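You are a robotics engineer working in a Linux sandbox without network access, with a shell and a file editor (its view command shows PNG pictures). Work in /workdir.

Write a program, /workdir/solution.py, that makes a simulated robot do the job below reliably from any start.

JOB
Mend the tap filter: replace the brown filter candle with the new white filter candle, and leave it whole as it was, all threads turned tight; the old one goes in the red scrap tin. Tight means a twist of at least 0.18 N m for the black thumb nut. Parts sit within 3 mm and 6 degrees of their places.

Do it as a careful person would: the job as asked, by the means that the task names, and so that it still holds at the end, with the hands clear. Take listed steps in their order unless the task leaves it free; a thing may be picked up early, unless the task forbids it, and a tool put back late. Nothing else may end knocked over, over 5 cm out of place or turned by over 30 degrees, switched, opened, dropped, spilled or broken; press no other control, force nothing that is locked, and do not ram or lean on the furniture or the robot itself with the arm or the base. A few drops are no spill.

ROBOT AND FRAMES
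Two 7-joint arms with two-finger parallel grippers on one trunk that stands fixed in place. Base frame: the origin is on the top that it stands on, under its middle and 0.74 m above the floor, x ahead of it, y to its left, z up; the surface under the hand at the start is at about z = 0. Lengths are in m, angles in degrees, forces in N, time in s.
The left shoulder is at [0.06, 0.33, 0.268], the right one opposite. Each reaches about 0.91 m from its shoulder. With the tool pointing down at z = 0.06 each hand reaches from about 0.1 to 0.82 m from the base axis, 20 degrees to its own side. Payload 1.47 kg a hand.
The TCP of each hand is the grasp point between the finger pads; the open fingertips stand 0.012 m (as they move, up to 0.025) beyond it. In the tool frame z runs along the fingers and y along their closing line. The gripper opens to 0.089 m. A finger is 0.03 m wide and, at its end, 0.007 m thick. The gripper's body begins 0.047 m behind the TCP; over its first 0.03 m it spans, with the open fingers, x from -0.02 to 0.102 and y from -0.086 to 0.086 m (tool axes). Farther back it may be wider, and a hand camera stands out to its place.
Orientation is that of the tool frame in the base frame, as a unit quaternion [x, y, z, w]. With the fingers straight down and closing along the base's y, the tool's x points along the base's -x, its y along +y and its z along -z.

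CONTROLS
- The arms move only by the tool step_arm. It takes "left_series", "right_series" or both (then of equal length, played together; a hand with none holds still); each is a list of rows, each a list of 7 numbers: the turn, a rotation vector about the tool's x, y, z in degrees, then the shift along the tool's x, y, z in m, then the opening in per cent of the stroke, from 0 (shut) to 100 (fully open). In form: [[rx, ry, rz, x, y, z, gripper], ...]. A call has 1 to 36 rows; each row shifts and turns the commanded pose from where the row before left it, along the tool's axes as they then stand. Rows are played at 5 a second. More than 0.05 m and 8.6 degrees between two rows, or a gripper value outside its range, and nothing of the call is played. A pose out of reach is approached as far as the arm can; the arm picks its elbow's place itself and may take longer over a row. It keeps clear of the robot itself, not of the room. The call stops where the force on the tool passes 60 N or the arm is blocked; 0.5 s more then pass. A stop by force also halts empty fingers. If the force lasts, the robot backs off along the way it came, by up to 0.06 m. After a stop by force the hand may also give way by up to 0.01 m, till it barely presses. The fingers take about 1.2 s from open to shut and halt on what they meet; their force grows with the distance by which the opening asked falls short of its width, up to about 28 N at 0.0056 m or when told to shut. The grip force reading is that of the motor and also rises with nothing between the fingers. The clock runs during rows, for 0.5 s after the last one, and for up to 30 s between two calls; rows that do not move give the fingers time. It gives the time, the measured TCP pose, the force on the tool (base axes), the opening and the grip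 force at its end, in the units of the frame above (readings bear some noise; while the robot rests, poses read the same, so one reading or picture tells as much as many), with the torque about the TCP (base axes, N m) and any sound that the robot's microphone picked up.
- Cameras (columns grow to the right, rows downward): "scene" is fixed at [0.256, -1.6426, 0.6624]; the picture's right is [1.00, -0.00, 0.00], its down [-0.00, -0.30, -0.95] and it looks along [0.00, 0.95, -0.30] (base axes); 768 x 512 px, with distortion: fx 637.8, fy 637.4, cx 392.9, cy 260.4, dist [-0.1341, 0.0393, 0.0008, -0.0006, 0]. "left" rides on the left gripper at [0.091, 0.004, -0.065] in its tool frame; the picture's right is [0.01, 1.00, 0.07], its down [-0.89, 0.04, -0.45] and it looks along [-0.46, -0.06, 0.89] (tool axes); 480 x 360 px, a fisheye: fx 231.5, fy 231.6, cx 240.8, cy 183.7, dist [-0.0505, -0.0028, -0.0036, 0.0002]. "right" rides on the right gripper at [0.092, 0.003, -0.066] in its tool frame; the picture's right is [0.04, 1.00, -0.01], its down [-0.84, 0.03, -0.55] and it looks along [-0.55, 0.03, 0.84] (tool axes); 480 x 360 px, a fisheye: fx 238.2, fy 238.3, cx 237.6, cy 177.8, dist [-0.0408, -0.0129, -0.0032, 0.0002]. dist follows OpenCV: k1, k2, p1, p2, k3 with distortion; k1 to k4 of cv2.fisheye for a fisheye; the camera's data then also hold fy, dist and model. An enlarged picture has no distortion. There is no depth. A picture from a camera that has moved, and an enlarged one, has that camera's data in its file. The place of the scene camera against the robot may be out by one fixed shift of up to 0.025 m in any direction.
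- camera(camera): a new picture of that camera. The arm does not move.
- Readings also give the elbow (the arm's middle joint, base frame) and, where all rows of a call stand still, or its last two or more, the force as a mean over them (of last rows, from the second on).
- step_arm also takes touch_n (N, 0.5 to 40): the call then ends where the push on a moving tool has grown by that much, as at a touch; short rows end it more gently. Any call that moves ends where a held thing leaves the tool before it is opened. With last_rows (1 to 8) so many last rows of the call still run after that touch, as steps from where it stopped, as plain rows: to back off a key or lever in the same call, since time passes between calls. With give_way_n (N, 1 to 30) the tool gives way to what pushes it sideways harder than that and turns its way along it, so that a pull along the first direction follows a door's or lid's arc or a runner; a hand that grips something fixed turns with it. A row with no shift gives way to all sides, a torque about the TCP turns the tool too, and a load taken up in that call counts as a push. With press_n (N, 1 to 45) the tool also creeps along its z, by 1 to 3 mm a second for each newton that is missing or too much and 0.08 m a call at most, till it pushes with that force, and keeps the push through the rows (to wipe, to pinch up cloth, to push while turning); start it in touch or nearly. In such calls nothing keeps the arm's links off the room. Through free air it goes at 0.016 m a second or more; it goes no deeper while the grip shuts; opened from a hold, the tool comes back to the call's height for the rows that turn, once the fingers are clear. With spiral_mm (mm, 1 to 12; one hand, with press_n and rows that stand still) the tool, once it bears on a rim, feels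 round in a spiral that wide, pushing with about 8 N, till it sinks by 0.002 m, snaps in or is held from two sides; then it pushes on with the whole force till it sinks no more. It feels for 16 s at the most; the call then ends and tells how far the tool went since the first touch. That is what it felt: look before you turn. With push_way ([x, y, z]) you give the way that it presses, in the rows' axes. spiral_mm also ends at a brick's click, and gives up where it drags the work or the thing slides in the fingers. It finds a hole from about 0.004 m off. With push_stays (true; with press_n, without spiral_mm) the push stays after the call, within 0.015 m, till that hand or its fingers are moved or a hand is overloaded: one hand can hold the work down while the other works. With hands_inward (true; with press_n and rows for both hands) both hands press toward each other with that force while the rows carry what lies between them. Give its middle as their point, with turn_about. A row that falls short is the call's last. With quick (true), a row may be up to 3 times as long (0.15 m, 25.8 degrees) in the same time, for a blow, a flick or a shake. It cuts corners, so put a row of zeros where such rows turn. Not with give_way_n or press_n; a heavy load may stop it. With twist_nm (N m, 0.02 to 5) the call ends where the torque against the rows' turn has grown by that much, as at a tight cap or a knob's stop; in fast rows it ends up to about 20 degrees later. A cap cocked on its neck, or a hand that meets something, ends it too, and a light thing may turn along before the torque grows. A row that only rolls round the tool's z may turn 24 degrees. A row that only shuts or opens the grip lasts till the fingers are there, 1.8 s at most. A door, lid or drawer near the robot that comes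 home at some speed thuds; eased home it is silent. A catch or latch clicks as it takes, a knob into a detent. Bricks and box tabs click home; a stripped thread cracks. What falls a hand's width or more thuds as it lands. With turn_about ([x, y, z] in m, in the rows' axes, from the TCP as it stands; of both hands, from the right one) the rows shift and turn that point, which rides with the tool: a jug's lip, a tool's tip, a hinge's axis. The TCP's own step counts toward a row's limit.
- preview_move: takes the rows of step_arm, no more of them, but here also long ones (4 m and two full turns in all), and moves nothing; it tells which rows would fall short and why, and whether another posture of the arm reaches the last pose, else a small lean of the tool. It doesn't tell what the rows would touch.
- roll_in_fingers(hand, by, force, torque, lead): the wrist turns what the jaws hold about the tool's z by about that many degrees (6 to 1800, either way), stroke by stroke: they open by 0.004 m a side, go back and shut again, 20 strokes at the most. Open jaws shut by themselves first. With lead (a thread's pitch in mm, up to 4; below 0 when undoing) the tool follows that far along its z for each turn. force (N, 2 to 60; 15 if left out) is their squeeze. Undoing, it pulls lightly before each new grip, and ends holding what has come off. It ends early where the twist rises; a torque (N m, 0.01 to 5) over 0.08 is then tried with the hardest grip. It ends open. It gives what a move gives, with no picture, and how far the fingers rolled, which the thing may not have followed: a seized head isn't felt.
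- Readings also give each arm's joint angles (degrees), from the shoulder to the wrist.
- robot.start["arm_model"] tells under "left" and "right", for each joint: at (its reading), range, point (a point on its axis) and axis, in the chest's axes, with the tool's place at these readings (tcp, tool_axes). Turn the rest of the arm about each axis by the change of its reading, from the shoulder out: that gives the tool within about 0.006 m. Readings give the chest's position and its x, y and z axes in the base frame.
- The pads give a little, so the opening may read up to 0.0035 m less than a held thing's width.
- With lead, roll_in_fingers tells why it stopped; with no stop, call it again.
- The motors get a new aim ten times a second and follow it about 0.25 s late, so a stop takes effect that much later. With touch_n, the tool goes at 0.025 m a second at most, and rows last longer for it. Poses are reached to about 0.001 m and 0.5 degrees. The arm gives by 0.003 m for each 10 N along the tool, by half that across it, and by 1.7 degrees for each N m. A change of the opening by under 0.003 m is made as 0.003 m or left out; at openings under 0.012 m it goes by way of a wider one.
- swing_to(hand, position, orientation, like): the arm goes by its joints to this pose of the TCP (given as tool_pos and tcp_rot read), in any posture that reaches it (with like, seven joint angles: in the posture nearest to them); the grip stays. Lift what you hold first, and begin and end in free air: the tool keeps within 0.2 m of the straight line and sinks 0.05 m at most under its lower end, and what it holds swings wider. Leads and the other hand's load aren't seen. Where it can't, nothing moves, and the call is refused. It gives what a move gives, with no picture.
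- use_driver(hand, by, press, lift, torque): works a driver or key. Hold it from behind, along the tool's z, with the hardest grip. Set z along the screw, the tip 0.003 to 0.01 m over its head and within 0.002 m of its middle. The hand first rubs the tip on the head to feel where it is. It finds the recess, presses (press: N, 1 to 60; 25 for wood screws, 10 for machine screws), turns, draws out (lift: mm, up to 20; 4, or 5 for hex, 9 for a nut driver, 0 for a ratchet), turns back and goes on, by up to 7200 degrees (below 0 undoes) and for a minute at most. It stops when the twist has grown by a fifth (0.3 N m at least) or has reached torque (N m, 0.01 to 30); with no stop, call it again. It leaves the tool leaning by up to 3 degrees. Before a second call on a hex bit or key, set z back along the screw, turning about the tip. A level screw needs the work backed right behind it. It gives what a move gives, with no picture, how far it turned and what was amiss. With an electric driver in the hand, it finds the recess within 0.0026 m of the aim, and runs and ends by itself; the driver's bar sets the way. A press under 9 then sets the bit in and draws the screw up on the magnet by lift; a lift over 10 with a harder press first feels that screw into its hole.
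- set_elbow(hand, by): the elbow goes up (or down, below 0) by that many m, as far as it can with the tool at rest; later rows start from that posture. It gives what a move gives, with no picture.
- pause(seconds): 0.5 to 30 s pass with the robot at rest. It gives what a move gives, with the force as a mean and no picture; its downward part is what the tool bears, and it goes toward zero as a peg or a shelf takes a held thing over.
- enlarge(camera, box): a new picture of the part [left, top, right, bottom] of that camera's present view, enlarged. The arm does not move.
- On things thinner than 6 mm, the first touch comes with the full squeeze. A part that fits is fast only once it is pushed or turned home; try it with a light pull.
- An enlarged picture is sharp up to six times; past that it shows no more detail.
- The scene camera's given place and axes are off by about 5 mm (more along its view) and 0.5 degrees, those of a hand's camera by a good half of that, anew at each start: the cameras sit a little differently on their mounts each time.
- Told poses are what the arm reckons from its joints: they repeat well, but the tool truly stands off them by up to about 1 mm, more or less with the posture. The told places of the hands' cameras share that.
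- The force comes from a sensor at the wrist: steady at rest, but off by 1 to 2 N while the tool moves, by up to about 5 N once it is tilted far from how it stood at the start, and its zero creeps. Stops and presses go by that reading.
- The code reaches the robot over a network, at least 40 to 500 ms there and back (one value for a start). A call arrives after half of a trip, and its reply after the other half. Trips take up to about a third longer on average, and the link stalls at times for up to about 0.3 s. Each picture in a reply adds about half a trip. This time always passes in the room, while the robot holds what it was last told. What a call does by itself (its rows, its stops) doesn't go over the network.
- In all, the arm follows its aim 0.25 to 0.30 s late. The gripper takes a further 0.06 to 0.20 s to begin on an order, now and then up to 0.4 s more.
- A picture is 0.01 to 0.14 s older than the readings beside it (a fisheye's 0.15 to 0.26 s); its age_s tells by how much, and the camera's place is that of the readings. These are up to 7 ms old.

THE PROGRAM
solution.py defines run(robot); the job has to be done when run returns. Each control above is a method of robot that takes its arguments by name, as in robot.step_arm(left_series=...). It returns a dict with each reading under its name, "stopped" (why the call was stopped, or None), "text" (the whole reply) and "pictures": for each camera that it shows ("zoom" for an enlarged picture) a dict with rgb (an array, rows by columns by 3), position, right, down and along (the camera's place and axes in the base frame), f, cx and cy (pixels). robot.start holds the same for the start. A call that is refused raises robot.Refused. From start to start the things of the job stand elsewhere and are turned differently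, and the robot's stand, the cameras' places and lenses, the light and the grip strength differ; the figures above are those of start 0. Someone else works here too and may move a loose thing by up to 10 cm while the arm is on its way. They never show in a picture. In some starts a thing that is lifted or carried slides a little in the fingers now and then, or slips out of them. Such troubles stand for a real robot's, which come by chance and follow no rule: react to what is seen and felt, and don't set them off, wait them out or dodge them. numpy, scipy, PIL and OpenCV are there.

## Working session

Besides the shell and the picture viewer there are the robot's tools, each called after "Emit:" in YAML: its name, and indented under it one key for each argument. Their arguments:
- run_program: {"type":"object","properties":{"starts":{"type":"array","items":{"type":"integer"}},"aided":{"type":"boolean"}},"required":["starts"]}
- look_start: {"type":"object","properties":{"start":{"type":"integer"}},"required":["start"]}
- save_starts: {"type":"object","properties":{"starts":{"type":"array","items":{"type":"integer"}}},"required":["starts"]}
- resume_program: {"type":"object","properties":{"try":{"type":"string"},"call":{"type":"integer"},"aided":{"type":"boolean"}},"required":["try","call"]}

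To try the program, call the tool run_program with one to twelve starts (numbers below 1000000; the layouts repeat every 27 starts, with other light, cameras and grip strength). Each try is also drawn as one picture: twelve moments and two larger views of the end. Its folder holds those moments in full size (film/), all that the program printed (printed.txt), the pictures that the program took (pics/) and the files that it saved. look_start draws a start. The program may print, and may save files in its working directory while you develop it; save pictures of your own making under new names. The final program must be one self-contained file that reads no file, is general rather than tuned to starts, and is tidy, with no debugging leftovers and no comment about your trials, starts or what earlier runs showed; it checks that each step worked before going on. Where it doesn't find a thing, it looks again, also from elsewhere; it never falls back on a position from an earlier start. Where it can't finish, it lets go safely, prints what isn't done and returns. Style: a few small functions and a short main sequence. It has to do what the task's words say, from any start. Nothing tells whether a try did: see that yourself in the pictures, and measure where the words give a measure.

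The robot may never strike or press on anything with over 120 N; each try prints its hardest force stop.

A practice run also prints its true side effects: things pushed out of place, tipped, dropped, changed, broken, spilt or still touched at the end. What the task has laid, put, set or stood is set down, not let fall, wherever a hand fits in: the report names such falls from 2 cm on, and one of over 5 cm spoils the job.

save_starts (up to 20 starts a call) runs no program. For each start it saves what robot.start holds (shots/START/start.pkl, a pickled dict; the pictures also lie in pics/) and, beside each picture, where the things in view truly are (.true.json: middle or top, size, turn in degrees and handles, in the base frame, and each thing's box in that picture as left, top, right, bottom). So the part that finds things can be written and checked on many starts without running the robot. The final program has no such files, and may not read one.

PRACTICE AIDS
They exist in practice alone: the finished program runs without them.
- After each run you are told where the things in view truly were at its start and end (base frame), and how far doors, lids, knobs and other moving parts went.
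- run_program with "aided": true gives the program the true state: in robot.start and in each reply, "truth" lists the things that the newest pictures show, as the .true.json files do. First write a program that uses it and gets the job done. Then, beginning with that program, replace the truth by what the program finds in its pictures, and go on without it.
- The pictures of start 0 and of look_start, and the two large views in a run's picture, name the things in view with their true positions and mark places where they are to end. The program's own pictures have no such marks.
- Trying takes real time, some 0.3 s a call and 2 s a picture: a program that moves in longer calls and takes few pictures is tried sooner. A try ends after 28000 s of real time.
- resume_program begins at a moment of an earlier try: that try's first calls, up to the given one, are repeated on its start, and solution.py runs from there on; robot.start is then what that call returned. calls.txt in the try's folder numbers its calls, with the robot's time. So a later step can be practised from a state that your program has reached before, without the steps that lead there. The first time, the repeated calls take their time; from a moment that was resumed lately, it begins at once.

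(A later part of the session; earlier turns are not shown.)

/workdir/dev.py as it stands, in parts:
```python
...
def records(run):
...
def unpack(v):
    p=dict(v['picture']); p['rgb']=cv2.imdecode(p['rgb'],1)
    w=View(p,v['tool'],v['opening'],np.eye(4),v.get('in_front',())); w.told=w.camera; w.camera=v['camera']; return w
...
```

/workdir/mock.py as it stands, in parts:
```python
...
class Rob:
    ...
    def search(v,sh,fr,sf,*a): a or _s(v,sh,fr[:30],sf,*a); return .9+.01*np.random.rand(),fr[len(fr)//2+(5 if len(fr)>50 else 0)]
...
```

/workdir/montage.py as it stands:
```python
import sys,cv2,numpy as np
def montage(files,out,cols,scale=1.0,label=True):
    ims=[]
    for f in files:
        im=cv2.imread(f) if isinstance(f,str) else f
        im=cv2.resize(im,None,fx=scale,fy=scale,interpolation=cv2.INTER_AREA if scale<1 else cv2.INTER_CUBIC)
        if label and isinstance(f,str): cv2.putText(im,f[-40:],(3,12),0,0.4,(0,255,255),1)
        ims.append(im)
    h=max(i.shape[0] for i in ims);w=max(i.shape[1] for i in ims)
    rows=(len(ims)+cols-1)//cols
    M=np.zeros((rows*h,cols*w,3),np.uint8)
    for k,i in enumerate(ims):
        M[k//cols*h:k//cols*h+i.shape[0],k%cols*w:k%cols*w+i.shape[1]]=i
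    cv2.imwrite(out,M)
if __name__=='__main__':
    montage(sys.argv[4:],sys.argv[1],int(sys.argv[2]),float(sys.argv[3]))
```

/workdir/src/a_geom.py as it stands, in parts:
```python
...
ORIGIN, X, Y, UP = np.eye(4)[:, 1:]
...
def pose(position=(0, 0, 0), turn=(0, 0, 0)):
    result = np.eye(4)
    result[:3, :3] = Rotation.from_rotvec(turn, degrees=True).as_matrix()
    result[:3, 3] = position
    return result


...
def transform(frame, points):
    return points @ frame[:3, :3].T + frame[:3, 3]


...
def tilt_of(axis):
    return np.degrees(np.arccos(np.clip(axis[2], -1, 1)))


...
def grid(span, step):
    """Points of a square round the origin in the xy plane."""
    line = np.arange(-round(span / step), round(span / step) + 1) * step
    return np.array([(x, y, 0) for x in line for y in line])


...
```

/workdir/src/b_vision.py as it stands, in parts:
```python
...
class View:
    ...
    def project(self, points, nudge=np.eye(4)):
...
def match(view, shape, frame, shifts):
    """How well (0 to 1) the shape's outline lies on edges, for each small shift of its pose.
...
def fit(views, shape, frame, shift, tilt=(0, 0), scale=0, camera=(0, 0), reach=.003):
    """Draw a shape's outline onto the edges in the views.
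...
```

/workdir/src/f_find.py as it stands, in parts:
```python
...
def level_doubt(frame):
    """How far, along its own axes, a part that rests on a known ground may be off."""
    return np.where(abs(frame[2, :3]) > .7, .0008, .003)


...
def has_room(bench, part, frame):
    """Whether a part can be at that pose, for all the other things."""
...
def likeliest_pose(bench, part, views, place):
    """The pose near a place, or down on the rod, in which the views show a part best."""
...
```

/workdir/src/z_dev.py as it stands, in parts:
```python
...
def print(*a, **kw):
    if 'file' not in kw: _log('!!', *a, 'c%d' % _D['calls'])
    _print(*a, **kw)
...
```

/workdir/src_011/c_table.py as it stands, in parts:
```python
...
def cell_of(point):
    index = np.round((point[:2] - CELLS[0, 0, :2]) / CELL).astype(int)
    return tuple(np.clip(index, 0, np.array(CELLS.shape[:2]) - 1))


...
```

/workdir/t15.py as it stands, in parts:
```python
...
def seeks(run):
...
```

```bash
cd /workdir && cat src/a_geom.py src/b_vision.py src/c_table.py; cat dev.py t15.py
```

```text
"""Mend the tap filter: take it apart, scrap the brown candle, build it up with the white one.

All parts of the filter are turned shapes on one rod. They are found and measured by laying
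their outlines over the pictures of the hand cameras. Poses are 4 x 4 matrices in the base
frame, lengths are in m and angles in degrees.
"""
from collections import namedtuple
from copy import copy
from functools import cached_property
from itertools import chain, product
from operator import itemgetter

import cv2
import numpy as np
from numpy.linalg import inv, norm
from scipy import ndimage
from scipy.spatial.transform import Rotation

# A shape is a list of drums round one axis. A solid drum hides what lies behind it; of its
# edges, those named are looked for: t(op), b(ottom), s(ides). The true scale is measured.
Drum = namedtuple("Drum", "radius low high edges solid", defaults=("tbs", True))
FOOT = [Drum(.0624, .004, .018), Drum(.052, .018, .031, ""), Drum(.0232, .031, .036, "b"),
        Drum(.004, .037, .170, "s"), Drum(.0032, .170, .172, "t")]
CANDLE = [Drum(.0177, 0, .091), Drum(.0061, 0, .091, "tb", False)]
TUBE = [Drum(.028, 0, .1035, solid=False), Drum(.0239, 0, .1035, solid=False)]
LID = [Drum(.023, 0, .0067, "b"), Drum(.029, .0067, .014), Drum(.0155, .014, .0243),
       Drum(.0049, 0, .0243, "tb", False)]
NUT = [Drum(.01, 0, .0044, "b"), Drum(.0133, .0044, .0153, "bs"), Drum(.0127, .0153, .0163, "t"),
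       Drum(.0051, 0, .0163, "tb", False)]
FOOT_TOP, ROD_TOP = .031, .172

STROKE, CAMERA = .089, np.array([.088, 0, -.07])
ORIGIN, X, Y, UP = np.eye(4)[:, 1:]
first = itemgetter(0)


class Setback(Exception):
    """A step did not work out."""


# ---------------------------------------------------------------- geometry

def pose(position=(0, 0, 0), turn=(0, 0, 0)):
    result = np.eye(4)
    result[:3, :3] = Rotation.from_rotvec(turn, degrees=True).as_matrix()
    result[:3, 3] = position
    return result


def turn_of(frame):
    return Rotation.from_matrix(frame[:3, :3]).as_rotvec(degrees=True)


def part_of(step, share):
    return pose(step[:3, 3] * share, turn_of(step) * share)


def transform(frame, points):
    return points @ frame[:3, :3].T + frame[:3, 3]


def raised(frame, height):
    return pose(UP * height) @ frame


def at_height(frame, height):
    return raised(frame, height - frame[2, 3])


def tool_pose(position, heading, lean=0):
    """Fingers down and leaning toward the heading, with the camera behind them."""
    return pose(position, UP * heading) @ pose(turn=Y * (180 - lean))


def bearing(vector):
    return np.degrees(np.arctan2(vector[1], vector[0]))


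def heading_of(tool):
    return bearing(tool[:3, 1]) - 90


def tilt_of(axis):
    return np.degrees(np.arccos(np.clip(axis[2], -1, 1)))


def wrapped(angle):
    return (angle + 180) % 360 - 180


def grid(span, step):
    """Points of a square round the origin in the xy plane."""
    line = np.arange(-round(span / step), round(span / step) + 1) * step
    return np.array([(x, y, 0) for x in line for y in line])


def sized(shape, scale, lift=0):
    return [drum._replace(radius=drum.radius * scale, low=drum.low * scale + lift, high=drum.high * scale + lift)
            for drum in shape]


def inside(points, drum):
    x, y, z = np.moveaxis(points, -1, 0)
    return (np.hypot(x, y) < drum.radius - 1e-4) & (z > drum.low) & (z < drum.high)


def fingertip(opening):
    """How far the fingertips stand beyond the TCP; they swing on links of 55 mm."""
    return np.sqrt(.055 ** 2 - (opening / 2 - .009) ** 2) - .030


# ---------------------------------------------------------------- seeing

class View:
    """A picture of a hand camera. in_front lists drums (pose, radius, height) that hide parts of it."""

    def __init__(self, picture, tool, opening, correction, in_front=()):
        self.picture, self.tool, self.opening, self.in_front = picture, tool, opening, in_front
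        told = pose(picture["position"])
        told[:3, :3] = np.transpose([picture["right"], picture["down"], picture["along"]])
        self.camera = told @ correction
        self.size = np.array(picture["rgb"].shape[1::-1])

    def unmasked(self):
        view = copy(self)
        view.in_front = ()
        return view

    def project(self, points, nudge=np.eye(4)):
        lens = self.picture
        local = transform(inv(self.camera @ nudge), points)
        if lens.get("model") == "fisheye":
            off_axis = norm(local[..., :2], axis=-1) + 1e-9
            angle = np.minimum(np.arctan2(off_axis, local[..., 2]), 1.4)
            gain = angle * np.polyval([*lens["dist"][::-1], 1], angle ** 2) / off_axis
        else:
            gain = 1 / np.maximum(local[..., 2], 1e-3)
        focus = lens["f"], lens.get("fy", lens["f"])
        return local[..., :2] * gain[..., None] * focus + (lens["cx"], lens["cy"])

    def sample(self, image, pixels):
        return cv2.remap(image, pixels.astype(np.float32), None, cv2.INTER_LINEAR)

    def normals(self, points, tangents):
        along = self.project(points + tangents * 1e-4) - self.project(points)
        return along[:, ::-1] * (1, -1) / norm(along, axis=1, keepdims=True)

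    def unhidden(self, points):
        """Which points the hand's fingers, its body and what it holds leave in sight."""
        eye = self.camera[:3, 3]
        length = norm(points - eye, axis=-1, keepdims=True)
        rays = eye + (points - eye)[..., None, :] * np.minimum(np.arange(.05, .22, .006) / length, 1)[..., None]
        x, y, z = np.moveaxis(transform(inv(self.tool), rays), -1, 0)
        out, back = abs(y) - self.opening / 2, fingertip(self.opening) + .001 - z
        hidden = (abs(x) < .017) & (back > 0) & (out > -.0005) & (out < .008 + back / 3)
        hidden |= (abs(x) < .04) & (z < -.045)
        for frame, radius, height in self.in_front:
            hidden |= inside(transform(inv(frame), rays), Drum(radius + .002, -.002, height))
        return ~hidden.any(axis=-1)

    @cached_property
    def slopes(self):
        """Colour gradients, rows x columns x 6, in units of the picture's usual gradient."""
        tone = cv2.GaussianBlur(np.sqrt(self.picture["rgb"].astype(np.float32) + 10), (0, 0), 1.0)
        tone += 1.5 * (tone - tone.mean(axis=2, keepdims=True))
        both = np.dstack([cv2.Sobel(tone, -1, 1, 0), cv2.Sobel(tone, -1, 0, 1)])
        return both / max(np.median(norm(both, axis=2)), .5)

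    @cached_property
    def edge_maps(self):
        """For eight directions of the normal, how surely (0 to 1) such an edge passes near a pixel."""
        power = (self.slopes ** 2).sum(axis=2) + 1e-6
        maps = []
        for angle in np.arange(8) * np.pi / 8:
            across = self.slopes[..., :3] * np.cos(angle) + self.slopes[..., 3:] * np.sin(angle)
            sure = ((across ** 2).sum(axis=2) / power) ** 4 * power / (power + 6)
            maps.append(cv2.GaussianBlur(cv2.dilate(sure, np.ones((3, 3))), (0, 0), 1.0))
        return np.pad(np.array(maps)[:, 1:-1, 1:-1], ((0, 0), (1, 1), (1, 1)))

    @cached_property
    def shading(self):
        """Gradients of brightness and of two tints, rows x columns x 2 x 3, up to length 1; zero at bold edges."""
        tone = np.log(cv2.GaussianBlur(self.picture["rgb"].astype(np.float32), (0, 0), 1.8) + 8)
        slopes = np.stack(np.gradient(tone, axis=(1, 0)), axis=2) @ [(.33, 2.1, 1.2), (.33, 0, -2.4), (.33, -2.1, 1.2)]
        steepness = norm(slopes, axis=(2, 3))
        faint = ndimage.maximum_filter(steepness, 5, mode="constant", cval=1) < .17
        return (slopes * (faint / np.hypot(steepness, .02))[..., None, None]).astype(np.float32)


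def outline(shape, frame, view, spacing):
    """Points and tangents, in the shape's own frame, of the edges that the view can show."""
    eye = transform(inv(frame), view.camera[:3, 3])
    points, tangents = [], []
    for drum in shape:
        count = int(np.clip(2 * np.pi * drum.radius, .06, .25) / spacing)
        angles = np.linspace(0, 2 * np.pi, count, endpoint=False)
        spokes = np.c_[np.cos(angles), np.sin(angles), 0 * angles]
        for edge, height in (("t", drum.high), ("b", drum.low)):
            if edge in drum.edges:
                points.append(spokes * drum.radius + UP * height)
                tangents.append(spokes[:, [1, 0, 2]] * (-1, 1, 0))
        if "s" in drum.edges and norm(eye[:2]) > 1.5 * drum.radius:
            heights = np.arange(drum.low + spacing, drum.high - spacing, 2 * spacing)
            for side in (-1, 1):
                angle = np.arctan2(eye[1], eye[0]) + side * np.arccos(drum.radius / norm(eye[:2]))
                points.append(np.outer(heights, UP) + (X * np.cos(angle) + Y * np.sin(angle)) * drum.radius)
                tangents.append(np.tile(UP, (len(heights), 1)))
    points, tangents = np.vstack(points), np.vstack(tangents)
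    sight = (eye - points) / norm(eye - points, axis=1, keepdims=True)
    rays = points[:, None] + sight[:, None] * np.r_[.001, .002, np.arange(.004, .17, .003)][:, None]
    seen = view.unhidden(transform(frame, points))
    for drum in shape:
        if drum.solid:
            seen &= ~inside(rays, drum).any(axis=1)
    return points[seen], tangents[seen]


def match(view, shape, frame, shifts):
    """How well (0 to 1) the shape's outline lies on edges, for each small shift of its pose.

    A clear shape has faint edges; it also scores for darkening and tinting what is behind it.
    """
    points, tangents = outline(shape, frame, view, .004)
    if len(points) < 20:
        return np.zeros(len(shifts))
    points, tangents = transform(frame, points), tangents @ frame[:3, :3].T
    pixels, normals = view.project(points), view.normals(points, tangents)
    rates = [(view.project(points + axis * .005) - view.project(points - axis * .005)) / .01 for axis in np.eye(3)]
    columns, rows = np.clip(np.round(pixels + np.tensordot(shifts, rates, 1)).astype(int), 0, view.size - 1).T
    directions = np.round(bearing(normals.T) / 22.5).astype(int) % 8
    score = view.edge_maps[directions[:, None], rows, columns].mean(axis=0)
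    if not any(drum.solid for drum in shape):
        outward = normals * np.sign(((pixels - pixels.mean(axis=0)) * normals).sum(axis=1, keepdims=True))
        rim = (outward @ pixels.T).max(axis=1) < (outward * pixels).sum(axis=1) + 1.5
        step = np.tensordot(outward[rim], view.shading[rows[rim], columns[rim]], ((0, 1), (0, 2))) / max(rim.sum(), 20)
        score += step[:, 0] + norm(step[:, 1:], axis=1)
    return score


def search(views, shape, frames, shifts, count=2):
    """The score and the pose of the best match among the shifted frames; so many of the best views count."""
    best = 0, frames[0]
    for frame in frames:
        scores = np.sort([match(view, shape, frame, shifts) for view in views], axis=0)[-count:].mean(axis=0)
        if scores.max() > best[0]:
            best = scores.max(), pose(shifts[scores.argmax()]) @ frame
    return best


def nearest_edges(view, points, tangents, reach):
    """For outline points: the edge pixels found within reach of them, the normals and the strengths."""
    pixels, normals = view.project(points), view.normals(points, tangents)
    width = max(2.5, reach * view.picture["f"] / norm(points.mean(axis=0) - view.camera[:3, 3]))
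    offsets = np.linspace(-1.5, 1.5, 61) * width
    slopes = view.sample(view.slopes, pixels[:, None] + normals[:, None] * offsets[:, None])
    slopes = slopes.reshape(len(points), -1, 2, 3)
    across = norm(np.einsum("pojc,pj->poc", slopes, normals), axis=2)
    strength = across * (across / (norm(slopes, axis=(2, 3)) + 1e-6)) ** 4
    peaks = (across >= np.roll(across, 1, axis=1)) & (across > np.roll(across, -1, axis=1))
    peaks[:, [0, -1]] = False
    chosen = (peaks * strength / (strength + 6) * np.exp(-(offsets / width) ** 2 / 2)).argmax(axis=1)
    return pixels + normals * offsets[chosen, None], normals, (peaks * strength)[np.arange(len(points)), chosen]


Fit = namedtuple("Fit", "frame scale correction support")


def fit(views, shape, frame, shift, tilt=(0, 0), scale=0, camera=(0, 0), reach=.003):
    """Draw a shape's outline onto the edges in the views.

    shift and tilt (along and about the shape's axes), scale and camera (its shift and turn on the
    hand) tell how far each may be off. support is the share of the outline that lies on edges.
    """
    doubt = np.r_[shift, tilt, scale, [camera[0]] * 3, [camera[1]] * 3]

    def unpack(guess):
        values = guess * doubt
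        return frame @ pose(values[:3], (*values[3:5], 0)), 1 + values[5], pose(values[6:9], values[9:])

    def misses(guess, edges):
        placed, size, nudge = unpack(guess)
        return np.concatenate([((view.project(transform(placed, points * size), nudge) - pixels) * normals).sum(axis=1)
                               for view, points, pixels, normals, _ in edges])

    guess = np.zeros(12)
    outlines = [(view, *outline(shape, frame, view, .0015)) for view in views]
    outlines = [entry for entry in outlines if len(entry[1]) > 20]
    if not outlines:
        return Fit(*unpack(guess), 0)
    for width in np.geomspace(reach, .0005, 7):
        placed, size, nudge = unpack(guess)
        edges = []
        for view, points, tangents in outlines:
            apparent = view.camera @ inv(view.camera @ nudge) @ placed
            edges.append((view, points, *nearest_edges(
                view, transform(apparent, points * size), tangents @ apparent[:3, :3].T, width)))
        strength = np.concatenate([entry[4] for entry in edges])
        miss = misses(guess, edges)
        rates = np.transpose([(misses(guess + step, edges) - miss) / .01 for step in np.eye(12) * .01])
        for _ in range(5):
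            weight = .2 * strength ** 2 / (strength ** 2 + 9) / (1 + (miss * .0006 / width) ** 2) ** 2
            step = -np.linalg.solve(rates.T * weight @ rates + np.eye(12), rates.T @ (weight * miss) + guess)
            guess, miss = guess + step, miss + rates @ step
    shown = np.concatenate([((pixels > 0) & (pixels < view.size)).all(axis=1) for view, _, pixels, _, _ in edges])
    return Fit(*unpack(guess), ((abs(miss) < 1.5) & (strength > 1.5)).sum() / max(shown.sum(), len(shown) / 2))


def best_fit(view, shape, frames, shift, **doubts):
    return max((fit([view], shape, frame, shift, **doubts) for frame in frames), key=lambda found: found.support)


CELL = .005
CELLS = np.stack(np.meshgrid(np.arange(0, 1, CELL), np.arange(-.7, .55, CELL), [0.], indexing="ij"), -1)[:, :, 0]


def table_colours(view, height):
    """Masks over CELLS, taken at that height: in sight, like the table's wood, reddish, and deep red."""
    points = CELLS + UP * height
    rgb = view.sample(cv2.GaussianBlur(view.picture["rgb"], (0, 0), 1.2), view.project(points))
    seen = view.unhidden(points) & (rgb.max(axis=2) > 14)
    red_green, green_blue = np.moveaxis(-np.diff(np.log(rgb + 8.), axis=2), 2, 0)
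    hue, depth = bearing((red_green, green_blue)), np.hypot(red_green, green_blue)
    steep = norm(points[..., :2] - view.camera[:2, 3], axis=2) < 1.5 * view.camera[2, 3]
    warm = seen & steep & (red_green > .12) & (red_green < .8) & (green_blue > -.05)
    wood = seen & warm.any()
    if warm.any():
        wood &= (abs(hue - np.median(hue[warm])) < 12) & (abs(depth / np.median(depth[warm]) - 1) < .5)
    reddish = seen & ~wood & (red_green > .12) & (hue < 38)
    return seen, wood & steep, reddish, reddish & (red_green > .7)


def find_tin(view, table):
    """The middle of the red patch that has the size and shape of the scrap tin, or None. Its floor may glare."""
    _, _, reddish, red = table_colours(view, table + .02)
    filled = ndimage.binary_fill_holes(ndimage.binary_closing(reddish, iterations=2))
    patches, count = ndimage.label(ndimage.binary_opening(filled, iterations=2))
    for patch in (patches == index + 1 for index in range(count)):
        middle, sides, _ = cv2.minAreaRect(CELLS[patch][:, :2].astype(np.float32))
        if (.092 < min(sides) < .14 and .13 < max(sides) < .185 and red[patch].mean() > .1
                and patch.sum() * CELL ** 2 > .85 * np.prod(sides)):
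            return np.array([*middle, 0])
    return None


def distance_to(mask):
    return ndimage.distance_transform_edt(~mask) * CELL


def cell_of(point):
    index = np.round((point[:2] - CELLS[0, 0, :2]) / CELL).astype(int)
    return tuple(np.clip(index, 0, np.array(CELLS.shape[:2]) - 1))


def cells_from(point):
    return norm(CELLS[..., :2] - point[:2], axis=2)


def cells_near(point, radius):
    return cells_from(point) < radius

import json, glob, pickle, time, sys
exec(''.join(open(f).read() for f in sorted(glob.glob('/workdir/src/[a-y]_*.py'))))
from montage import montage
def load(f):
    d=json.load(open(f.replace('.png','.json')))
    d={k:(np.array(v) if isinstance(v,list) else v) for k,v in d.items()}
    d['rgb']=cv2.imread(f)[:,:,::-1].copy(); return d
def fake_view(p, opening=0.089, corr=np.eye(4)):
    v=View(p,np.eye(4),opening,corr)
    m=pose((0.091,0.003,-0.065)); m[:3,:3]=np.transpose([[0,1,0],[-.866,0,-.5],[-.5,0,.866]])
    v.tool=v.camera@inv(m); return v
def sc(shape,s,z=0,edges=None): return [Drum(d.radius*s,(d.low+z)*s,(d.high+z)*s,d.edges if edges is None else edges,d.solid) for d in shape]
def draw(view,shape,frame,size=1,nudge=np.eye(4),k=1):
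    im=cv2.resize(view.picture['rgb'][:,:,::-1],None,fx=k,fy=k,interpolation=cv2.INTER_CUBIC)
    p,_=outline(shape,frame,view,.0015)
    for u in view.project(transform(frame,p*size),nudge):
        u=np.round((u+.5)*k-.5).astype(int); cv2.circle(im,tuple(int(x) for x in np.clip(u,-9,9999)),1,(0,255,0),-1)
    return im
def records(run):
    out=[]
    with open(f'/workdir/runs/{run}/data.pkl','rb') as f:
        while True:
            try: out.append(pickle.load(f))
            except EOFError: break
    ids={}
    for r in out:
        for i,v in enumerate(r.get('views',[])):
            if 'id' in v: ids[v['id']]=v
            if 'ref' in v: r['views'][i]=dict(ids[v['ref']],in_front=v['in_front'])
    return out
def unpack(v):
    p=dict(v['picture']); p['rgb']=cv2.imdecode(p['rgb'],1)
    w=View(p,v['tool'],v['opening'],np.eye(4),v.get('in_front',())); w.told=w.camera; w.camera=v['camera']; return w
def mm(v): return (np.array(v)*1000).round(1)
class _Rob:
    Refused=KeyError; start=pickle.load(open('/workdir/shots/1/start.pkl','rb'))
def bench_of(st):
    b=Bench(_Rob)
    for k in ('foot','scale','tin','board','free','tall'): setattr(b,k,st[k])
    for p,d in zip(b.parts,st['parts']):
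        p.rescale(st['scale']); p.frame=d['frame']; p.seat=d['seat']
    b.stack=[b.parts[i] for i in st['stack']]
    return b
NAMES={'brown candle':'brown filter candle','white candle':'white filter candle','clear tube':'clear filter tube','lid':'blue filter lid','thumb nut':'black thumb nut'}
from dev import *
def seeks(run):
    R=records(run); st=None
    for r in R:
        if r['kind']=='state': st=r['state']
        if r['kind']=='seek':
            b=bench_of(st); p=b.parts[r['part']]; p.frame=pose(r['place']-UP*p.height/2)
            if p in b.stack: b.stack.remove(p)
            views=[unpack(v) for v in r['views']]; b.look_round=lambda *a,views=views:views
            yield r,b,p,views,r['truth'][NAMES[p.name]]
if __name__=='__main__':
  rows=[]
  for s in (13,22,24):
    for r,b,p,views,T in [x for x in seeks(f'011_start{s}') if x[2].name=='clear tube'][:2]:
        sc,fr=search(views,p.shape,[pose(T['centre'],UP*h)@pose(turn=Y*T['tilt'])@pose(-UP*p.height/2) for h in range(0,360,3)],grid(.003,.001),3)
        print(s,'%.2f'%sc,[match(v,p.shape,fr,np.zeros((1,3)))[0].round(2) for v in views],'%.2f'%fit(views,p.shape,fr,level_doubt(fr),tilt=(3,3),reach=.004).support,has_room(b,p,fr),(r['place']-T['centre']).round(2))
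        if len(rows)<(13,22,24).index(s)+1:
            row=[]
            for v in views:
                c=np.clip(v.project(np.array(T['centre'])).astype(int),90,v.size-90)
                row.append(cv2.resize(v.picture['rgb'][c[1]-90:c[1]+90,c[0]-90:c[0]+90,::-1],(300,300)))
            rows.append(np.hstack(row))
  cv2.imwrite('v/a.png',np.vstack(rows))
```

```bash
cd /workdir && for s in 9 26; do echo "=== $s"; grep -nE 'INJECT|SOUGHT|= seek|hand_over|passed its limit|^!! Set' runs/012_start$s/log.txt | sed -E 's/ j \[[^]]*\]//' | cut -c1-170 | head -40; done
```

```text
=== 9
114:!! INJECT drop take_off thumb nut [0.3899, -0.1009, 0.1331]
116:!! Setback: the thumb nut left the fingers. c107
177: = seek thumb nut  err [59.8, -41.1, 4.8] tilt 86.6 true 90
178:!! SOUGHT thumb nut #63 true [0.354, -0.153, 0.005] tilt 90 from place 0.063 foot 0.069 tin 0.143
183:!! Setback: the thumb nut is not where it was. c144
243:!! SOUGHT thumb nut #111 true [0.354, -0.153, 0.005] tilt 90 from place 0.073 foot 0.069 tin 0.143
244:!! Setback: the thumb nut was not found. c177
304:!! SOUGHT thumb nut #156 true [0.354, -0.153, 0.005] tilt 90 from place 0.073 foot 0.069 tin 0.143
305:!! Setback: the thumb nut was not found. c210
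365: = seek thumb nut  err [2.8, -0.5, -1.4] tilt 24.5 true 90
366:!! SOUGHT thumb nut #201 true [0.354, -0.153, 0.005] tilt 90 from place 0.073 foot 0.069 tin 0.143
384:!! Setback: the left hand did not get where it was sent. c264
400:!! Setback: the thumb nut is not where it was. c273
464: = seek thumb nut  err [2.7, -0.8, -0.7] tilt 26.9 true 90
465:!! SOUGHT thumb nut #254 true [0.354, -0.153, 0.005] tilt 90 from place 0.003 foot 0.069 tin 0.143
474:!! Setback: the thumb nut is not where it was. c313
534: = seek thumb nut  err [3.1, -1.2, -0.3] tilt 26.4 true 90
535:!! SOUGHT thumb nut #302 true [0.354, -0.153, 0.005] tilt 90 from place 0.003 foot 0.069 tin 0.143
548:!! Setback: the thumb nut is not where it was. c353
608: = seek thumb nut  err [2.9, -1.1, -0.5] tilt 24.8 true 90
609:!! SOUGHT thumb nut #350 true [0.354, -0.153, 0.005] tilt 90 from place 0.003 foot 0.069 tin 0.143
615:!! Setback: the thumb nut is not where it was. c390
675: = seek thumb nut  err [2.8, -1.7, -0.8] tilt 27.2 true 90
676:!! SOUGHT thumb nut #398 true [0.354, -0.153, 0.005] tilt 90 from place 0.003 foot 0.069 tin 0.143
678:   c424 t944 r step_ 13 [0.3568, -0.1398, 0.0882] h-209 l23.7 F [1.2, -0.2, 0.5] Tz -0.02 w 0.0448 STOP row 13 (right hand): the force on the tool passed its limit at
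680:!! Setback: the right hand did not get where it was sent. c425
=== 26
114:!! INJECT drop take_off thumb nut [0.3447, -0.3149, 0.0613]
116:!! Setback: the thumb nut left the fingers. c107
177: = seek thumb nut  err [0.7, 2.4, -2.9] tilt 0.0 true 90
178:!! SOUGHT thumb nut #63 true [0.392, -0.275, 0.01] tilt 90 from place 0.062 foot 0.106 tin 0.137
184:!! Setback: the thumb nut is not where it was. c144
244: = seek thumb nut  err [-0.2, 0.1, -0.1] tilt 89.9 true 90
245:!! SOUGHT thumb nut #111 true [0.392, -0.275, 0.01] tilt 90 from place 0.003 foot 0.106 tin 0.137
250:!! Setback: the thumb nut is not where it was. c181
310: = seek thumb nut  err [-0.3, 0.2, -0.2] tilt 89.9 true 90
311:!! SOUGHT thumb nut #159 true [0.392, -0.275, 0.01] tilt 90 from place 0.000 foot 0.106 tin 0.137
316:!! Setback: the thumb nut is not where it was. c218
376: = seek thumb nut  err [-0.5, 0.1, -0.2] tilt 89.8 true 90
377:!! SOUGHT thumb nut #207 true [0.392, -0.275, 0.01] tilt 90 from place 0.000 foot 0.106 tin 0.137
382:!! Setback: the thumb nut is not where it was. c255
442: = seek thumb nut  err [0.2, 3.0, -3.2] tilt 0.0 true 90
443:!! SOUGHT thumb nut #255 true [0.392, -0.275, 0.01] tilt 90 from place 0.001 foot 0.106 tin 0.137
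449:!! Setback: the thumb nut is not where it was. c292
509: = seek thumb nut  err [0.2, 3.1, 1.3] tilt 153.7 true 90
510:!! SOUGHT thumb nut #303 true [0.392, -0.275, 0.01] tilt 90 from place 0.003 foot 0.106 tin 0.137
515:!! Setback: the thumb nut is not where it was. c329
575: = seek thumb nut  err [-0.2, 0.4, -0.2] tilt 89.7 true 90
576:!! SOUGHT thumb nut #351 true [0.392, -0.275, 0.01] tilt 90 from place 0.003 foot 0.106 tin 0.137
581:!! Setback: the thumb nut is not where it was. c366
641: = seek thumb nut  err [-0.3, 0.1, -0.2] tilt 89.9 true 90
642:!! SOUGHT thumb nut #399 true [0.392, -0.275, 0.01] tilt 90 from place 0.000 foot 0.106 tin 0.137
647:!! Setback: the thumb nut is not where it was. c403
707: = seek thumb nut  err [0.1, -0.1, 0.1] tilt 90.1 true 90
708:!! SOUGHT thumb nut #447 true [0.392, -0.275, 0.01] tilt 90 from place 0.000 foot 0.106 tin 0.137
713:!! Setback: the thumb nut is not where it was. c440
```

```bash
cd /workdir && cat > t21.py <<'E'
from t15 import *
rows=[]
for run,ns in (('012_start7',(63,336)),('012_start26',(63,)),('012_start9',(63,))):
    for r,b,p,views,T in seeks(run):
        if r['n'] not in ns: continue
        sc,fr=search(views,p.shape,[pose(T['centre'],UP*h)@pose(turn=Y*T['tilt'])@pose(-UP*p.height/2) for h in range(0,360,6 if T['tilt'] else 360)],grid(.003,.001),3)
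        print(run,r['n'],'%.2f'%sc,[match(v,p.shape,fr,np.zeros((1,3)))[0].round(2) for v in views],'%.2f'%fit(views,p.shape,fr,level_doubt(fr),tilt=(3,3),reach=.004).support,has_room(b,p,fr))
        f=likeliest_pose(b,p,views,r['place']); print('  found',f[:3,3].round(3),tilt_of(f[:3,2]).round(),[match(v,p.shape,f,np.zeros((1,3)))[0].round(2) for v in views],'%.2f'%fit(views,p.shape,f,level_doubt(f),tilt=(3,3),reach=.004).support)
        row=[]
        for v in views[:3]:
            im=v.picture['rgb'][:,:,::-1].copy()
            for q,c in ((fr,(0,255,0)),(f,(0,0,255))):
                u=v.project(q[:3,3]).astype(int); cv2.circle(im,tuple(map(int,u)),22,c,1)
            row.append(cv2.resize(im,(400,300)))
        rows.append(np.hstack(row))
cv2.imwrite('v/a.png',np.vstack(rows))
E
time python3 t21.py
```

```text
012_start7 63 0.73 [np.float64(0.66), np.float64(0.61), np.float64(0.76), np.float64(0.77)] 0.50 True
  found [ 0.514 -0.019 -0.003] 25.0 [np.float64(0.76), np.float64(0.64), np.float64(0.63), np.float64(0.71)] 0.62
012_start7 336 0.69 [np.float64(0.6), np.float64(0.59), np.float64(0.74), np.float64(0.74)] 0.46 True
  found [ 0.583 -0.003 -0.003] 24.0 [np.float64(0.65), np.float64(0.57), np.float64(0.75), np.float64(0.75)] 0.53
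012_start26 63 0.62 [np.float64(0.62), np.float64(0.61), np.float64(0.54), np.float64(0.57)] 0.49 True
  found [ 0.393 -0.272 -0.001] 1.0 [np.float64(0.51), np.float64(0.58), np.float64(0.5), np.float64(0.57)] 0.55
012_start9 63 0.59 [np.float64(0.6), np.float64(0.71), np.float64(0.46), np.float64(0.48)] 0.51 False
  found [ 0.407 -0.189  0.005] 89.0 [np.float64(0.37), np.float64(0.41), np.float64(0.58), np.float64(0.58)] 0.59
real	1m17.001s
user	1m16.811s
sys	0m0.167s
```

View /workdir/v/a.png

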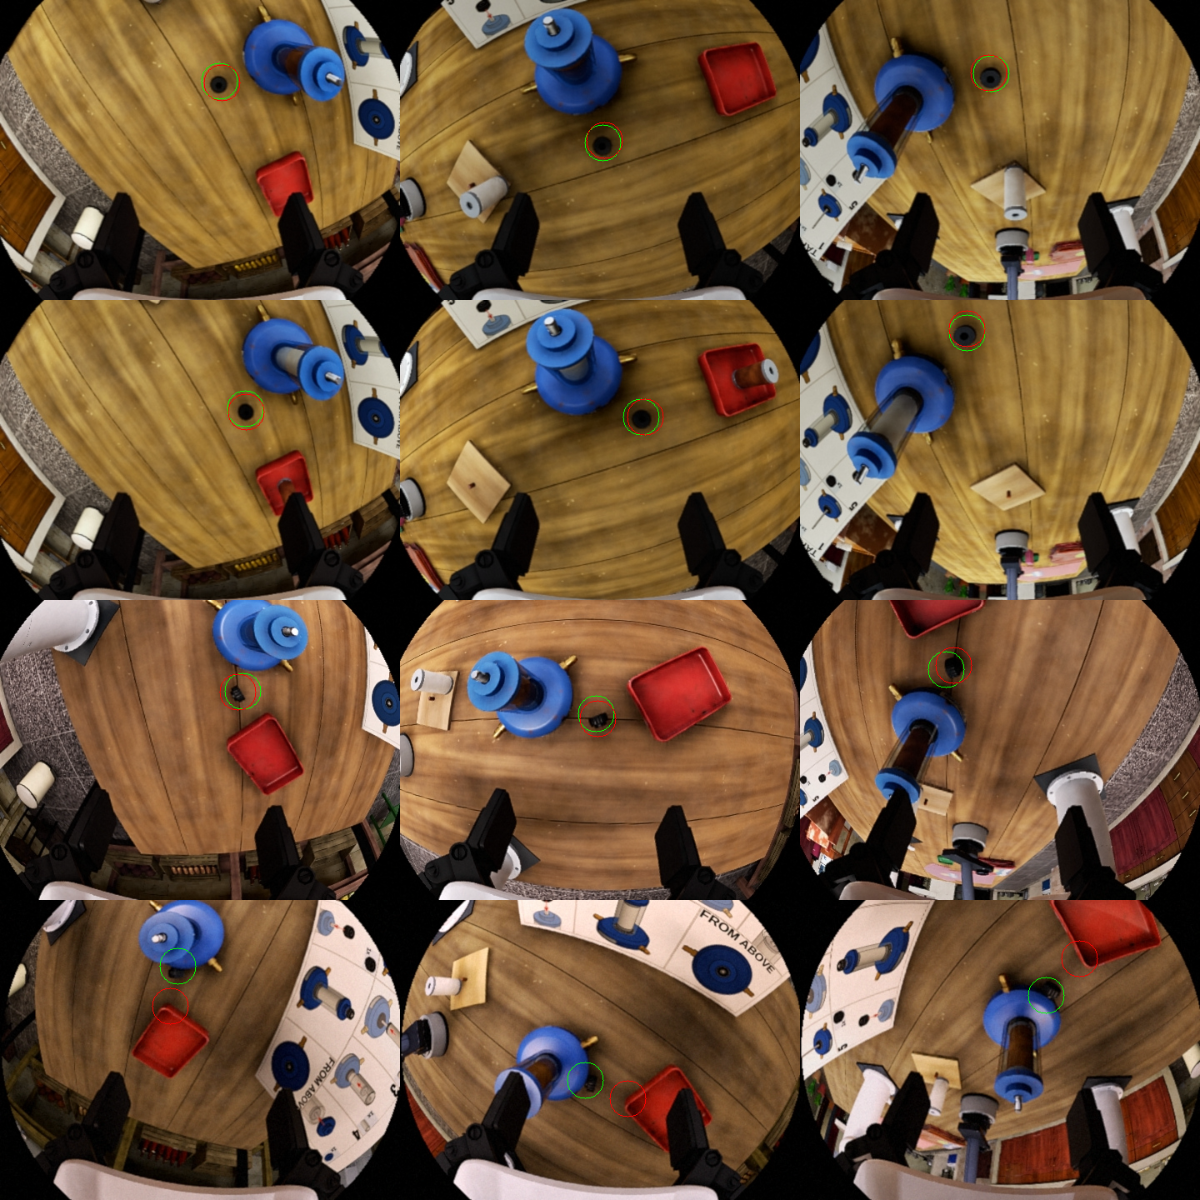

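```bash
cd /workdir && for s in 22 24 6 20; do echo "=== $s"; grep -B3 -m2 -E 'met something|did not get hold' runs/012_start$s/log.txt | sed -E 's/ j \[[^]]*\]//' | cut -c1-150; grep -E 'SOUGHT|= seek' runs/012_start$s/log.txt | cut -c1-120 | tail -8; done; grep -B2 'nut is not where' runs/012_start26/log.txt | grep fit | cut -c1-40 | tr '\n' ' '
```

```text
=== 22
 = locate right hand clear tube err [-0.9, 0.2, -0.6] tilt 89.8 true 90
   c249 t481 r step_ 1 [0.398, -0.3626, 0.1758] h-74 l0.4 F [-0.2, -0.4, 0.3] Tz 0.0 w 0.0689 
   c250 t488 r step_ 28 ('touch_n', 4) [0.3976, -0.3627, 0.0511] h-74 l0.2 F [0.1, -0.8, 1.3] Tz 0.0 w 0.0689 STOP row 28 (right hand): the force on t
!! Setback: the fingers met something on their way down. c250
--
 = locate right hand clear tube err [-1.0, 0.7, -0.3] tilt 90.2 true 90
   c288 t584 r step_ 1 [0.3971, -0.3628, 0.1759] h-74 l0.2 F [-0.5, -0.6, 0.3] Tz 0.0 w 0.0689 
   c289 t590 r step_ 28 ('touch_n', 4) [0.3977, -0.3621, 0.0499] h-74 l0.5 F [-0.4, -0.8, 0.5] Tz 0.0 w 0.0689 STOP row 28 (right hand): the force on 
!! Setback: the fingers met something on their way down. c289
!! SOUGHT clear tube #223 true [0.401, -0.372, 0.024] tilt 90 from place 0.001 foot 0.130 tin 0.145
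!! SOUGHT clear tube #271 true [0.401, -0.372, 0.024] tilt 90 from place 0.001 foot 0.130 tin 0.145
!! SOUGHT clear tube #316 true [0.401, -0.372, 0.024] tilt 90 from place 0.001 foot 0.130 tin 0.145
!! SOUGHT clear tube #361 true [0.401, -0.372, 0.024] tilt 90 from place 0.001 foot 0.130 tin 0.145
!! SOUGHT clear tube #406 true [0.401, -0.372, 0.024] tilt 90 from place 0.001 foot 0.130 tin 0.145
 = seek clear tube  err [-1.3, 0.6, -1.3] tilt 90.3 true 90
!! SOUGHT clear tube #451 true [0.401, -0.372, 0.024] tilt 90 from place 0.001 foot 0.130 tin 0.145
!! SOUGHT clear tube #499 true [0.401, -0.372, 0.024] tilt 90 from place 0.002 foot 0.130 tin 0.145
=== 24
 = locate right hand clear tube err [-0.7, -0.6, -0.8] tilt 90.1 true 90
   c268 t478 r step_ 1 [0.3297, -0.3272, 0.1724] h37 l0.3 F [0.1, 0.3, 0.4] Tz 0.01 w 0.0679 
   c269 t483 r step_ 28 ('touch_n', 4) [0.3294, -0.328, 0.0759] h37 l0.4 F [0.6, 0.3, 0.0] Tz 0.01 w 0.0679 STOP row 22 (right hand): the force on the
!! Setback: the fingers met something on their way down. c269
--
 = locate right hand clear tube err [-0.7, -0.5, -0.7] tilt 90.5 true 90
   c307 t569 r step_ 1 [0.3299, -0.3282, 0.1726] h37 l0.4 F [0.6, 0.4, 0.2] Tz 0.01 w 0.0679 
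   c308 t574 r step_ 28 ('touch_n', 4) [0.3283, -0.329, 0.0744] h37 l0.3 F [0.8, -0.5, 0.5] Tz 0.03 w 0.0679 STOP row 22 (right hand): the force on th
!! Setback: the fingers met something on their way down. c308
 = seek lid  err [-0.3, -0.1, -2.5] tilt 0.0 true 0
!! SOUGHT lid #498 true [0.36, -0.194, 0.01] tilt 0 from place 0.051 foot 0.113 tin 0.263
 = seek thumb nut  err [3.3, -0.1, -3.6] tilt 0.0 true 90
!! SOUGHT thumb nut #559 true [0.354, -0.186, 0.01] tilt 90 from place 0.101 foot 0.112 tin 0.272
 = seek thumb nut  err [2.3, 0.2, 0.9] tilt 154.9 true 90
!! SOUGHT thumb nut #607 true [0.354, -0.186, 0.01] tilt 90 from place 0.003 foot 0.112 tin 0.272
 = seek thumb nut  err [-0.5, -0.4, -1.2] tilt 0.0 true 0
!! SOUGHT thumb nut #672 true [0.337, -0.161, 0.006] tilt 0 from place 0.022 foot 0.117 tin 0.301
=== 6
 = locate right hand thumb nut err [0.4, 0.2, -0.0] tilt 0.0 true 0
   c651 t1335 r step_ 1 [0.3734, -0.054, 0.0534] h-180 l0.1 F [-0.4, -0.3, -0.1] Tz 0.02 w 0.0367 
   c652 t1337 r step_ 7 ('touch_n', 4) [0.3737, -0.0539, 0.0325] h-180 l0.2 F [-0.7, -0.3, -0.3] Tz 0.0 w 0.0367 STOP row 6 (right hand): the force on
!! Setback: the fingers met something on their way down. c652
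--
 = locate right hand thumb nut err [0.1, 0.2, -0.2] tilt 0.0 true 0
   c690 t1418 r step_ 1 [0.3728, -0.0545, 0.0524] h-180 l0.1 F [-0.4, -0.3, -0.3] Tz 0.01 w 0.0372 
   c691 t1420 r step_ 7 ('touch_n', 4) [0.3733, -0.0544, 0.0314] h-180 l0.1 F [-1.0, -0.4, 0.1] Tz 0.0 w 0.0372 STOP row 7 (right hand): the force on 
!! Setback: the fingers met something on their way down. c691
 = seek thumb nut  err [1.5, 0.2, 0.2] tilt 0.0 true 0
!! SOUGHT thumb nut #737 true [0.373, -0.054, 0.0] tilt 0 from place 0.000 foot 0.164 tin 0.275
 = seek thumb nut  err [1.6, 0.1, -0.3] tilt 0.0 true 0
!! SOUGHT thumb nut #785 true [0.373, -0.054, 0.0] tilt 0 from place 0.000 foot 0.164 tin 0.275
 = seek thumb nut  err [1.8, 0.0, 0.0] tilt 0.0 true 0
!! SOUGHT thumb nut #833 true [0.373, -0.054, 0.0] tilt 0 from place 0.000 foot 0.164 tin 0.275
 = seek thumb nut  err [1.9, 0.3, -0.3] tilt 0.0 true 0
!! SOUGHT thumb nut #881 true [0.373, -0.054, 0.0] tilt 0 from place 0.000 foot 0.164 tin 0.275
=== 20
   c257 t537 l step_ 1 [0.1319, 0.1909, 0.1425] h84 l0.5 F [0.4, -0.6, 0.0] Tz -0.02 w 0.0461 
   c258 t541 l step_ 24 ('touch_n', 4) [0.1325, 0.1895, 0.0694] h84 l0.5 F [0.1, -0.5, -0.1] Tz -0.02 w 0.0461  EXTRA left hand out of reach, approach
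   c259 t542 l step_ 1 [0.1325, 0.1896, 0.0694] h84 l0.5 F [0.1, -0.6, -0.1] Tz -0.02 w 0.022 
!! Setback: the fingers did not get hold of the white candle. c259
--
   c297 t633 l step_ 1 [0.133, 0.191, 0.1411] h84 l0.5 F [0.3, -0.8, -0.1] Tz -0.02 w 0.0461 
   c298 t637 l step_ 24 ('touch_n', 4) [0.1324, 0.1904, 0.0687] h84 l0.8 F [0.4, -0.8, 0.0] Tz -0.01 w 0.0461  EXTRA left hand out of reach, approache
   c299 t639 l step_ 1 [0.1325, 0.1905, 0.0686] h84 l0.8 F [0.5, -0.9, 0.0] Tz -0.01 w 0.022 
!! Setback: the fingers did not get hold of the white candle. c299
 = seek white candle  err [0.8, 0.5, -1.4] tilt 89.4 true 90
!! SOUGHT white candle #263 true [0.133, 0.201, 0.009] tilt 90 from place 0.001 foot 0.166 tin 0.402
 = seek white candle  err [0.8, 0.5, -0.9] tilt 89.5 true 90
!! SOUGHT white candle #311 true [0.133, 0.201, 0.009] tilt 90 from place 0.001 foot 0.166 tin 0.402
 = seek white candle  err [0.7, 0.4, -1.2] tilt 89.5 true 90
!! SOUGHT white candle #359 true [0.133, 0.201, 0.009] tilt 90 from place 0.001 foot 0.166 tin 0.402
 = seek white candle  err [0.8, 0.5, -1.1] tilt 89.4 true 90
!! SOUGHT white candle #407 true [0.133, 0.201, 0.009] tilt 90 from place 0.001 foot 0.166 tin 0.402
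  fit#65 support 0.19 moved [-1.3, 0.8,    fit#66 support 0.17 moved [-0.3, 0.7,    fit#113 support 0.33 moved [0.8, 0.2,    fit#114 support 0.33 moved [0.8, 1.1,    fit#161 support 0.32 moved [0.8, 0.6,    fit#162 support 0.32 moved [0.8, 0.6,    fit#209 support 0.32 moved [0.9, 0.7,    fit#210 support 0.30 moved [0.9, 1.6,    fit#257 support 0.19 moved [-0.8, 1.2,   fit#258 support 0.16 moved [0.5, 0.1,    fit#305 support 0.29 moved [-0.5, -0.4   fit#306 support 0.26 moved [-1.4, 0.5,   fit#353 support 0.27 moved [0.6, 0.6,    fit#354 support 0.27 moved [0.6, 1.5,    fit#401 support 0.32 moved [0.5, 0.9,    fit#402 support 0.32 moved [0.4, 1.9,    fit#449 support 0.29 moved [0.2, 0.4,    fit#450 support 0.29 moved [1.2, 1.4,  
```

```bash
cd /workdir && cat > t22.py <<'E'
from dev import *
row=[]
for run,c in (('012_start6',649),('012_start22',247),('012_start24',266)):
    R=records(run)
    r=[r for r in R if r['kind']=='search' and r['call']<=c+1][-1]
    v=unpack(r['views'][0]); row.append(v.picture['rgb'][:,:,::-1])
    print(run,{k:(t.get('centre') or t.get('top')) for k,t in r['truth'].items()})
cv2.imwrite('v/a.png',np.hstack(row))
E
python3 t22.py | cut -c1-600
```

```text
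012_start6 {'blue filter foot': [0.209, -0.051, 0.075], 'white filter candle': [0.209, -0.051, 0.072], 'clear filter tube': [0.209, -0.051, 0.072], 'blue filter lid': [0.209, -0.052, 0.129], 'black thumb nut': [0.373, -0.054, 0.0], 'brown filter candle': [0.298, -0.32, 0.04], 'scrap': [0.3, -0.317, -0.004], 'tap filter leaflet': [0.508, -0.038, 0.124], 'red scrap tin': [0.3, -0.317, 0.008], 'candle board': [0.142, 0.218, 0.004], 'pink wrapped soap': [0.069, 0.549, 0.002], 'brown gift mailer right front ear': [0.198, -0.155, -0.147], 'brown gift mailer front wall': [0.177, -0.047, -0.147], 'bro
012_start22 {'blue filter foot': [0.351, -0.252, 0.085], 'white filter candle': [0.352, -0.252, 0.082], 'clear filter tube': [0.401, -0.372, 0.024], 'blue filter lid': [0.471, -0.325, 0.009], 'black thumb nut': [0.353, -0.392, 0.006], 'brown filter candle': [0.412, -0.518, 0.048], 'scrap': [0.411, -0.52, 0.001], 'tap filter leaflet': [0.567, -0.123, 0.13], 'candle board': [0.174, -0.083, 0.01], 'red scrap tin': [0.411, -0.52, 0.013], 'brown gift mailer': [0.311, -0.196, -0.141], 'brown gift mailer right inner wall': [0.449, -0.325, -0.141], 'brown gift mailer back wall': [0.371, -0.132, -0.141
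012_start24 {'blue filter foot': [0.269, -0.259, 0.084], 'white filter candle': [0.269, -0.258, 0.081], 'clear filter tube': [0.338, -0.321, 0.024], 'blue filter lid': [0.38, -0.175, 0.01], 'black thumb nut': [0.407, -0.29, 0.006], 'brown filter candle': [0.436, -0.446, 0.048], 'scrap': [0.436, -0.446, 0.002], 'tap filter leaflet': [0.504, -0.01, 0.13], 'red scrap tin': [0.436, -0.446, 0.013], 'candle board': [0.212, -0.021, 0.011], 'brown gift mailer right inner wall': [0.362, -0.366, -0.141], 'brown gift mailer right outer wall': [0.348, -0.298, -0.141]}
```

View /workdir/v/a.png

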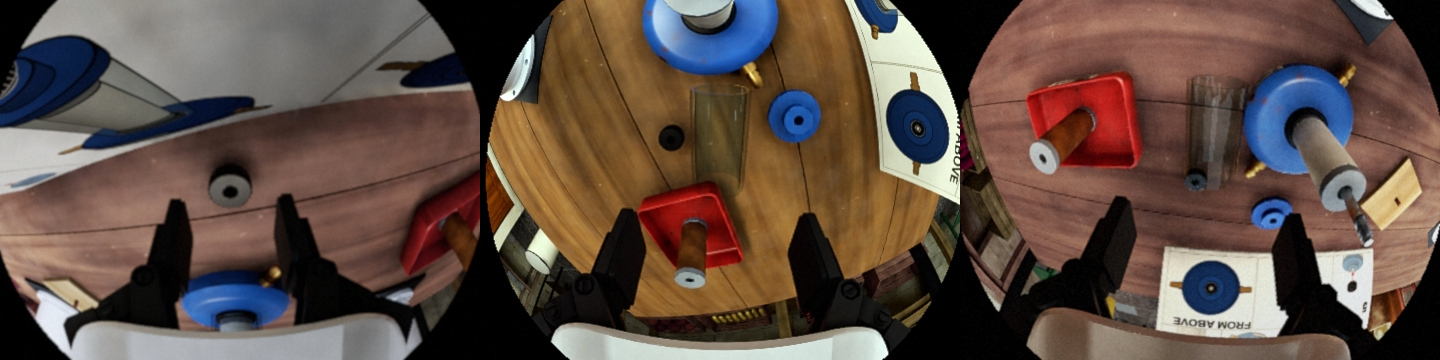

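```bash
cd /workdir && cat > t22.py <<'E'
from dev import *
row=[]
for run in ('012_start6','012_start7','012_start13','012_start20','012_start22'):
    R=records(run); st=[r for r in R if r['kind']=='state'][-1]['state']; T=R[-1]['truth']
    im=np.dstack([st['free']*120,st['free']*120,st['tall']*200]).astype(np.uint8)
    L=T['tap filter leaflet']; print(L)
    P=lambda p:tuple(int(x) for x in cell_of(np.array(p))[::-1])
    c=transform(pose(L['centre'],UP*L['yaw']),np.array([(1,1,0),(1,-1,0),(-1,-1,0),(-1,1,0)])*[L['size'][0]/2,L['size'][1]/2,0])
    cv2.polylines(im,[np.array([P(x) for x in c])],True,(0,255,255))
    cv2.circle(im,P(T['black thumb nut']['centre']),3,(0,255,0)); cv2.circle(im,P(st['foot'][:3,3]),12,(255,0,0))
    row.append(im[::-1,::-1])
cv2.imwrite('v/a.png',np.hstack(row))
E
python3 t22.py | cut -c1-300 | head -2
```

```text
{'name': 'tap filter leaflet', 'centre': [0.508, -0.037, 0.124], 'size': [0.42, 0.193, 0.265], 'yaw': -79.0, 'tilt': 0, 'foot_top_z': [-0.008, 0.257]}
{'name': 'tap filter leaflet', 'centre': [0.555, 0.32, 0.124], 'size': [0.42, 0.193, 0.265], 'yaw': 0.0, 'tilt': 0, 'foot_top_z': [-0.009, 0.257]}
```

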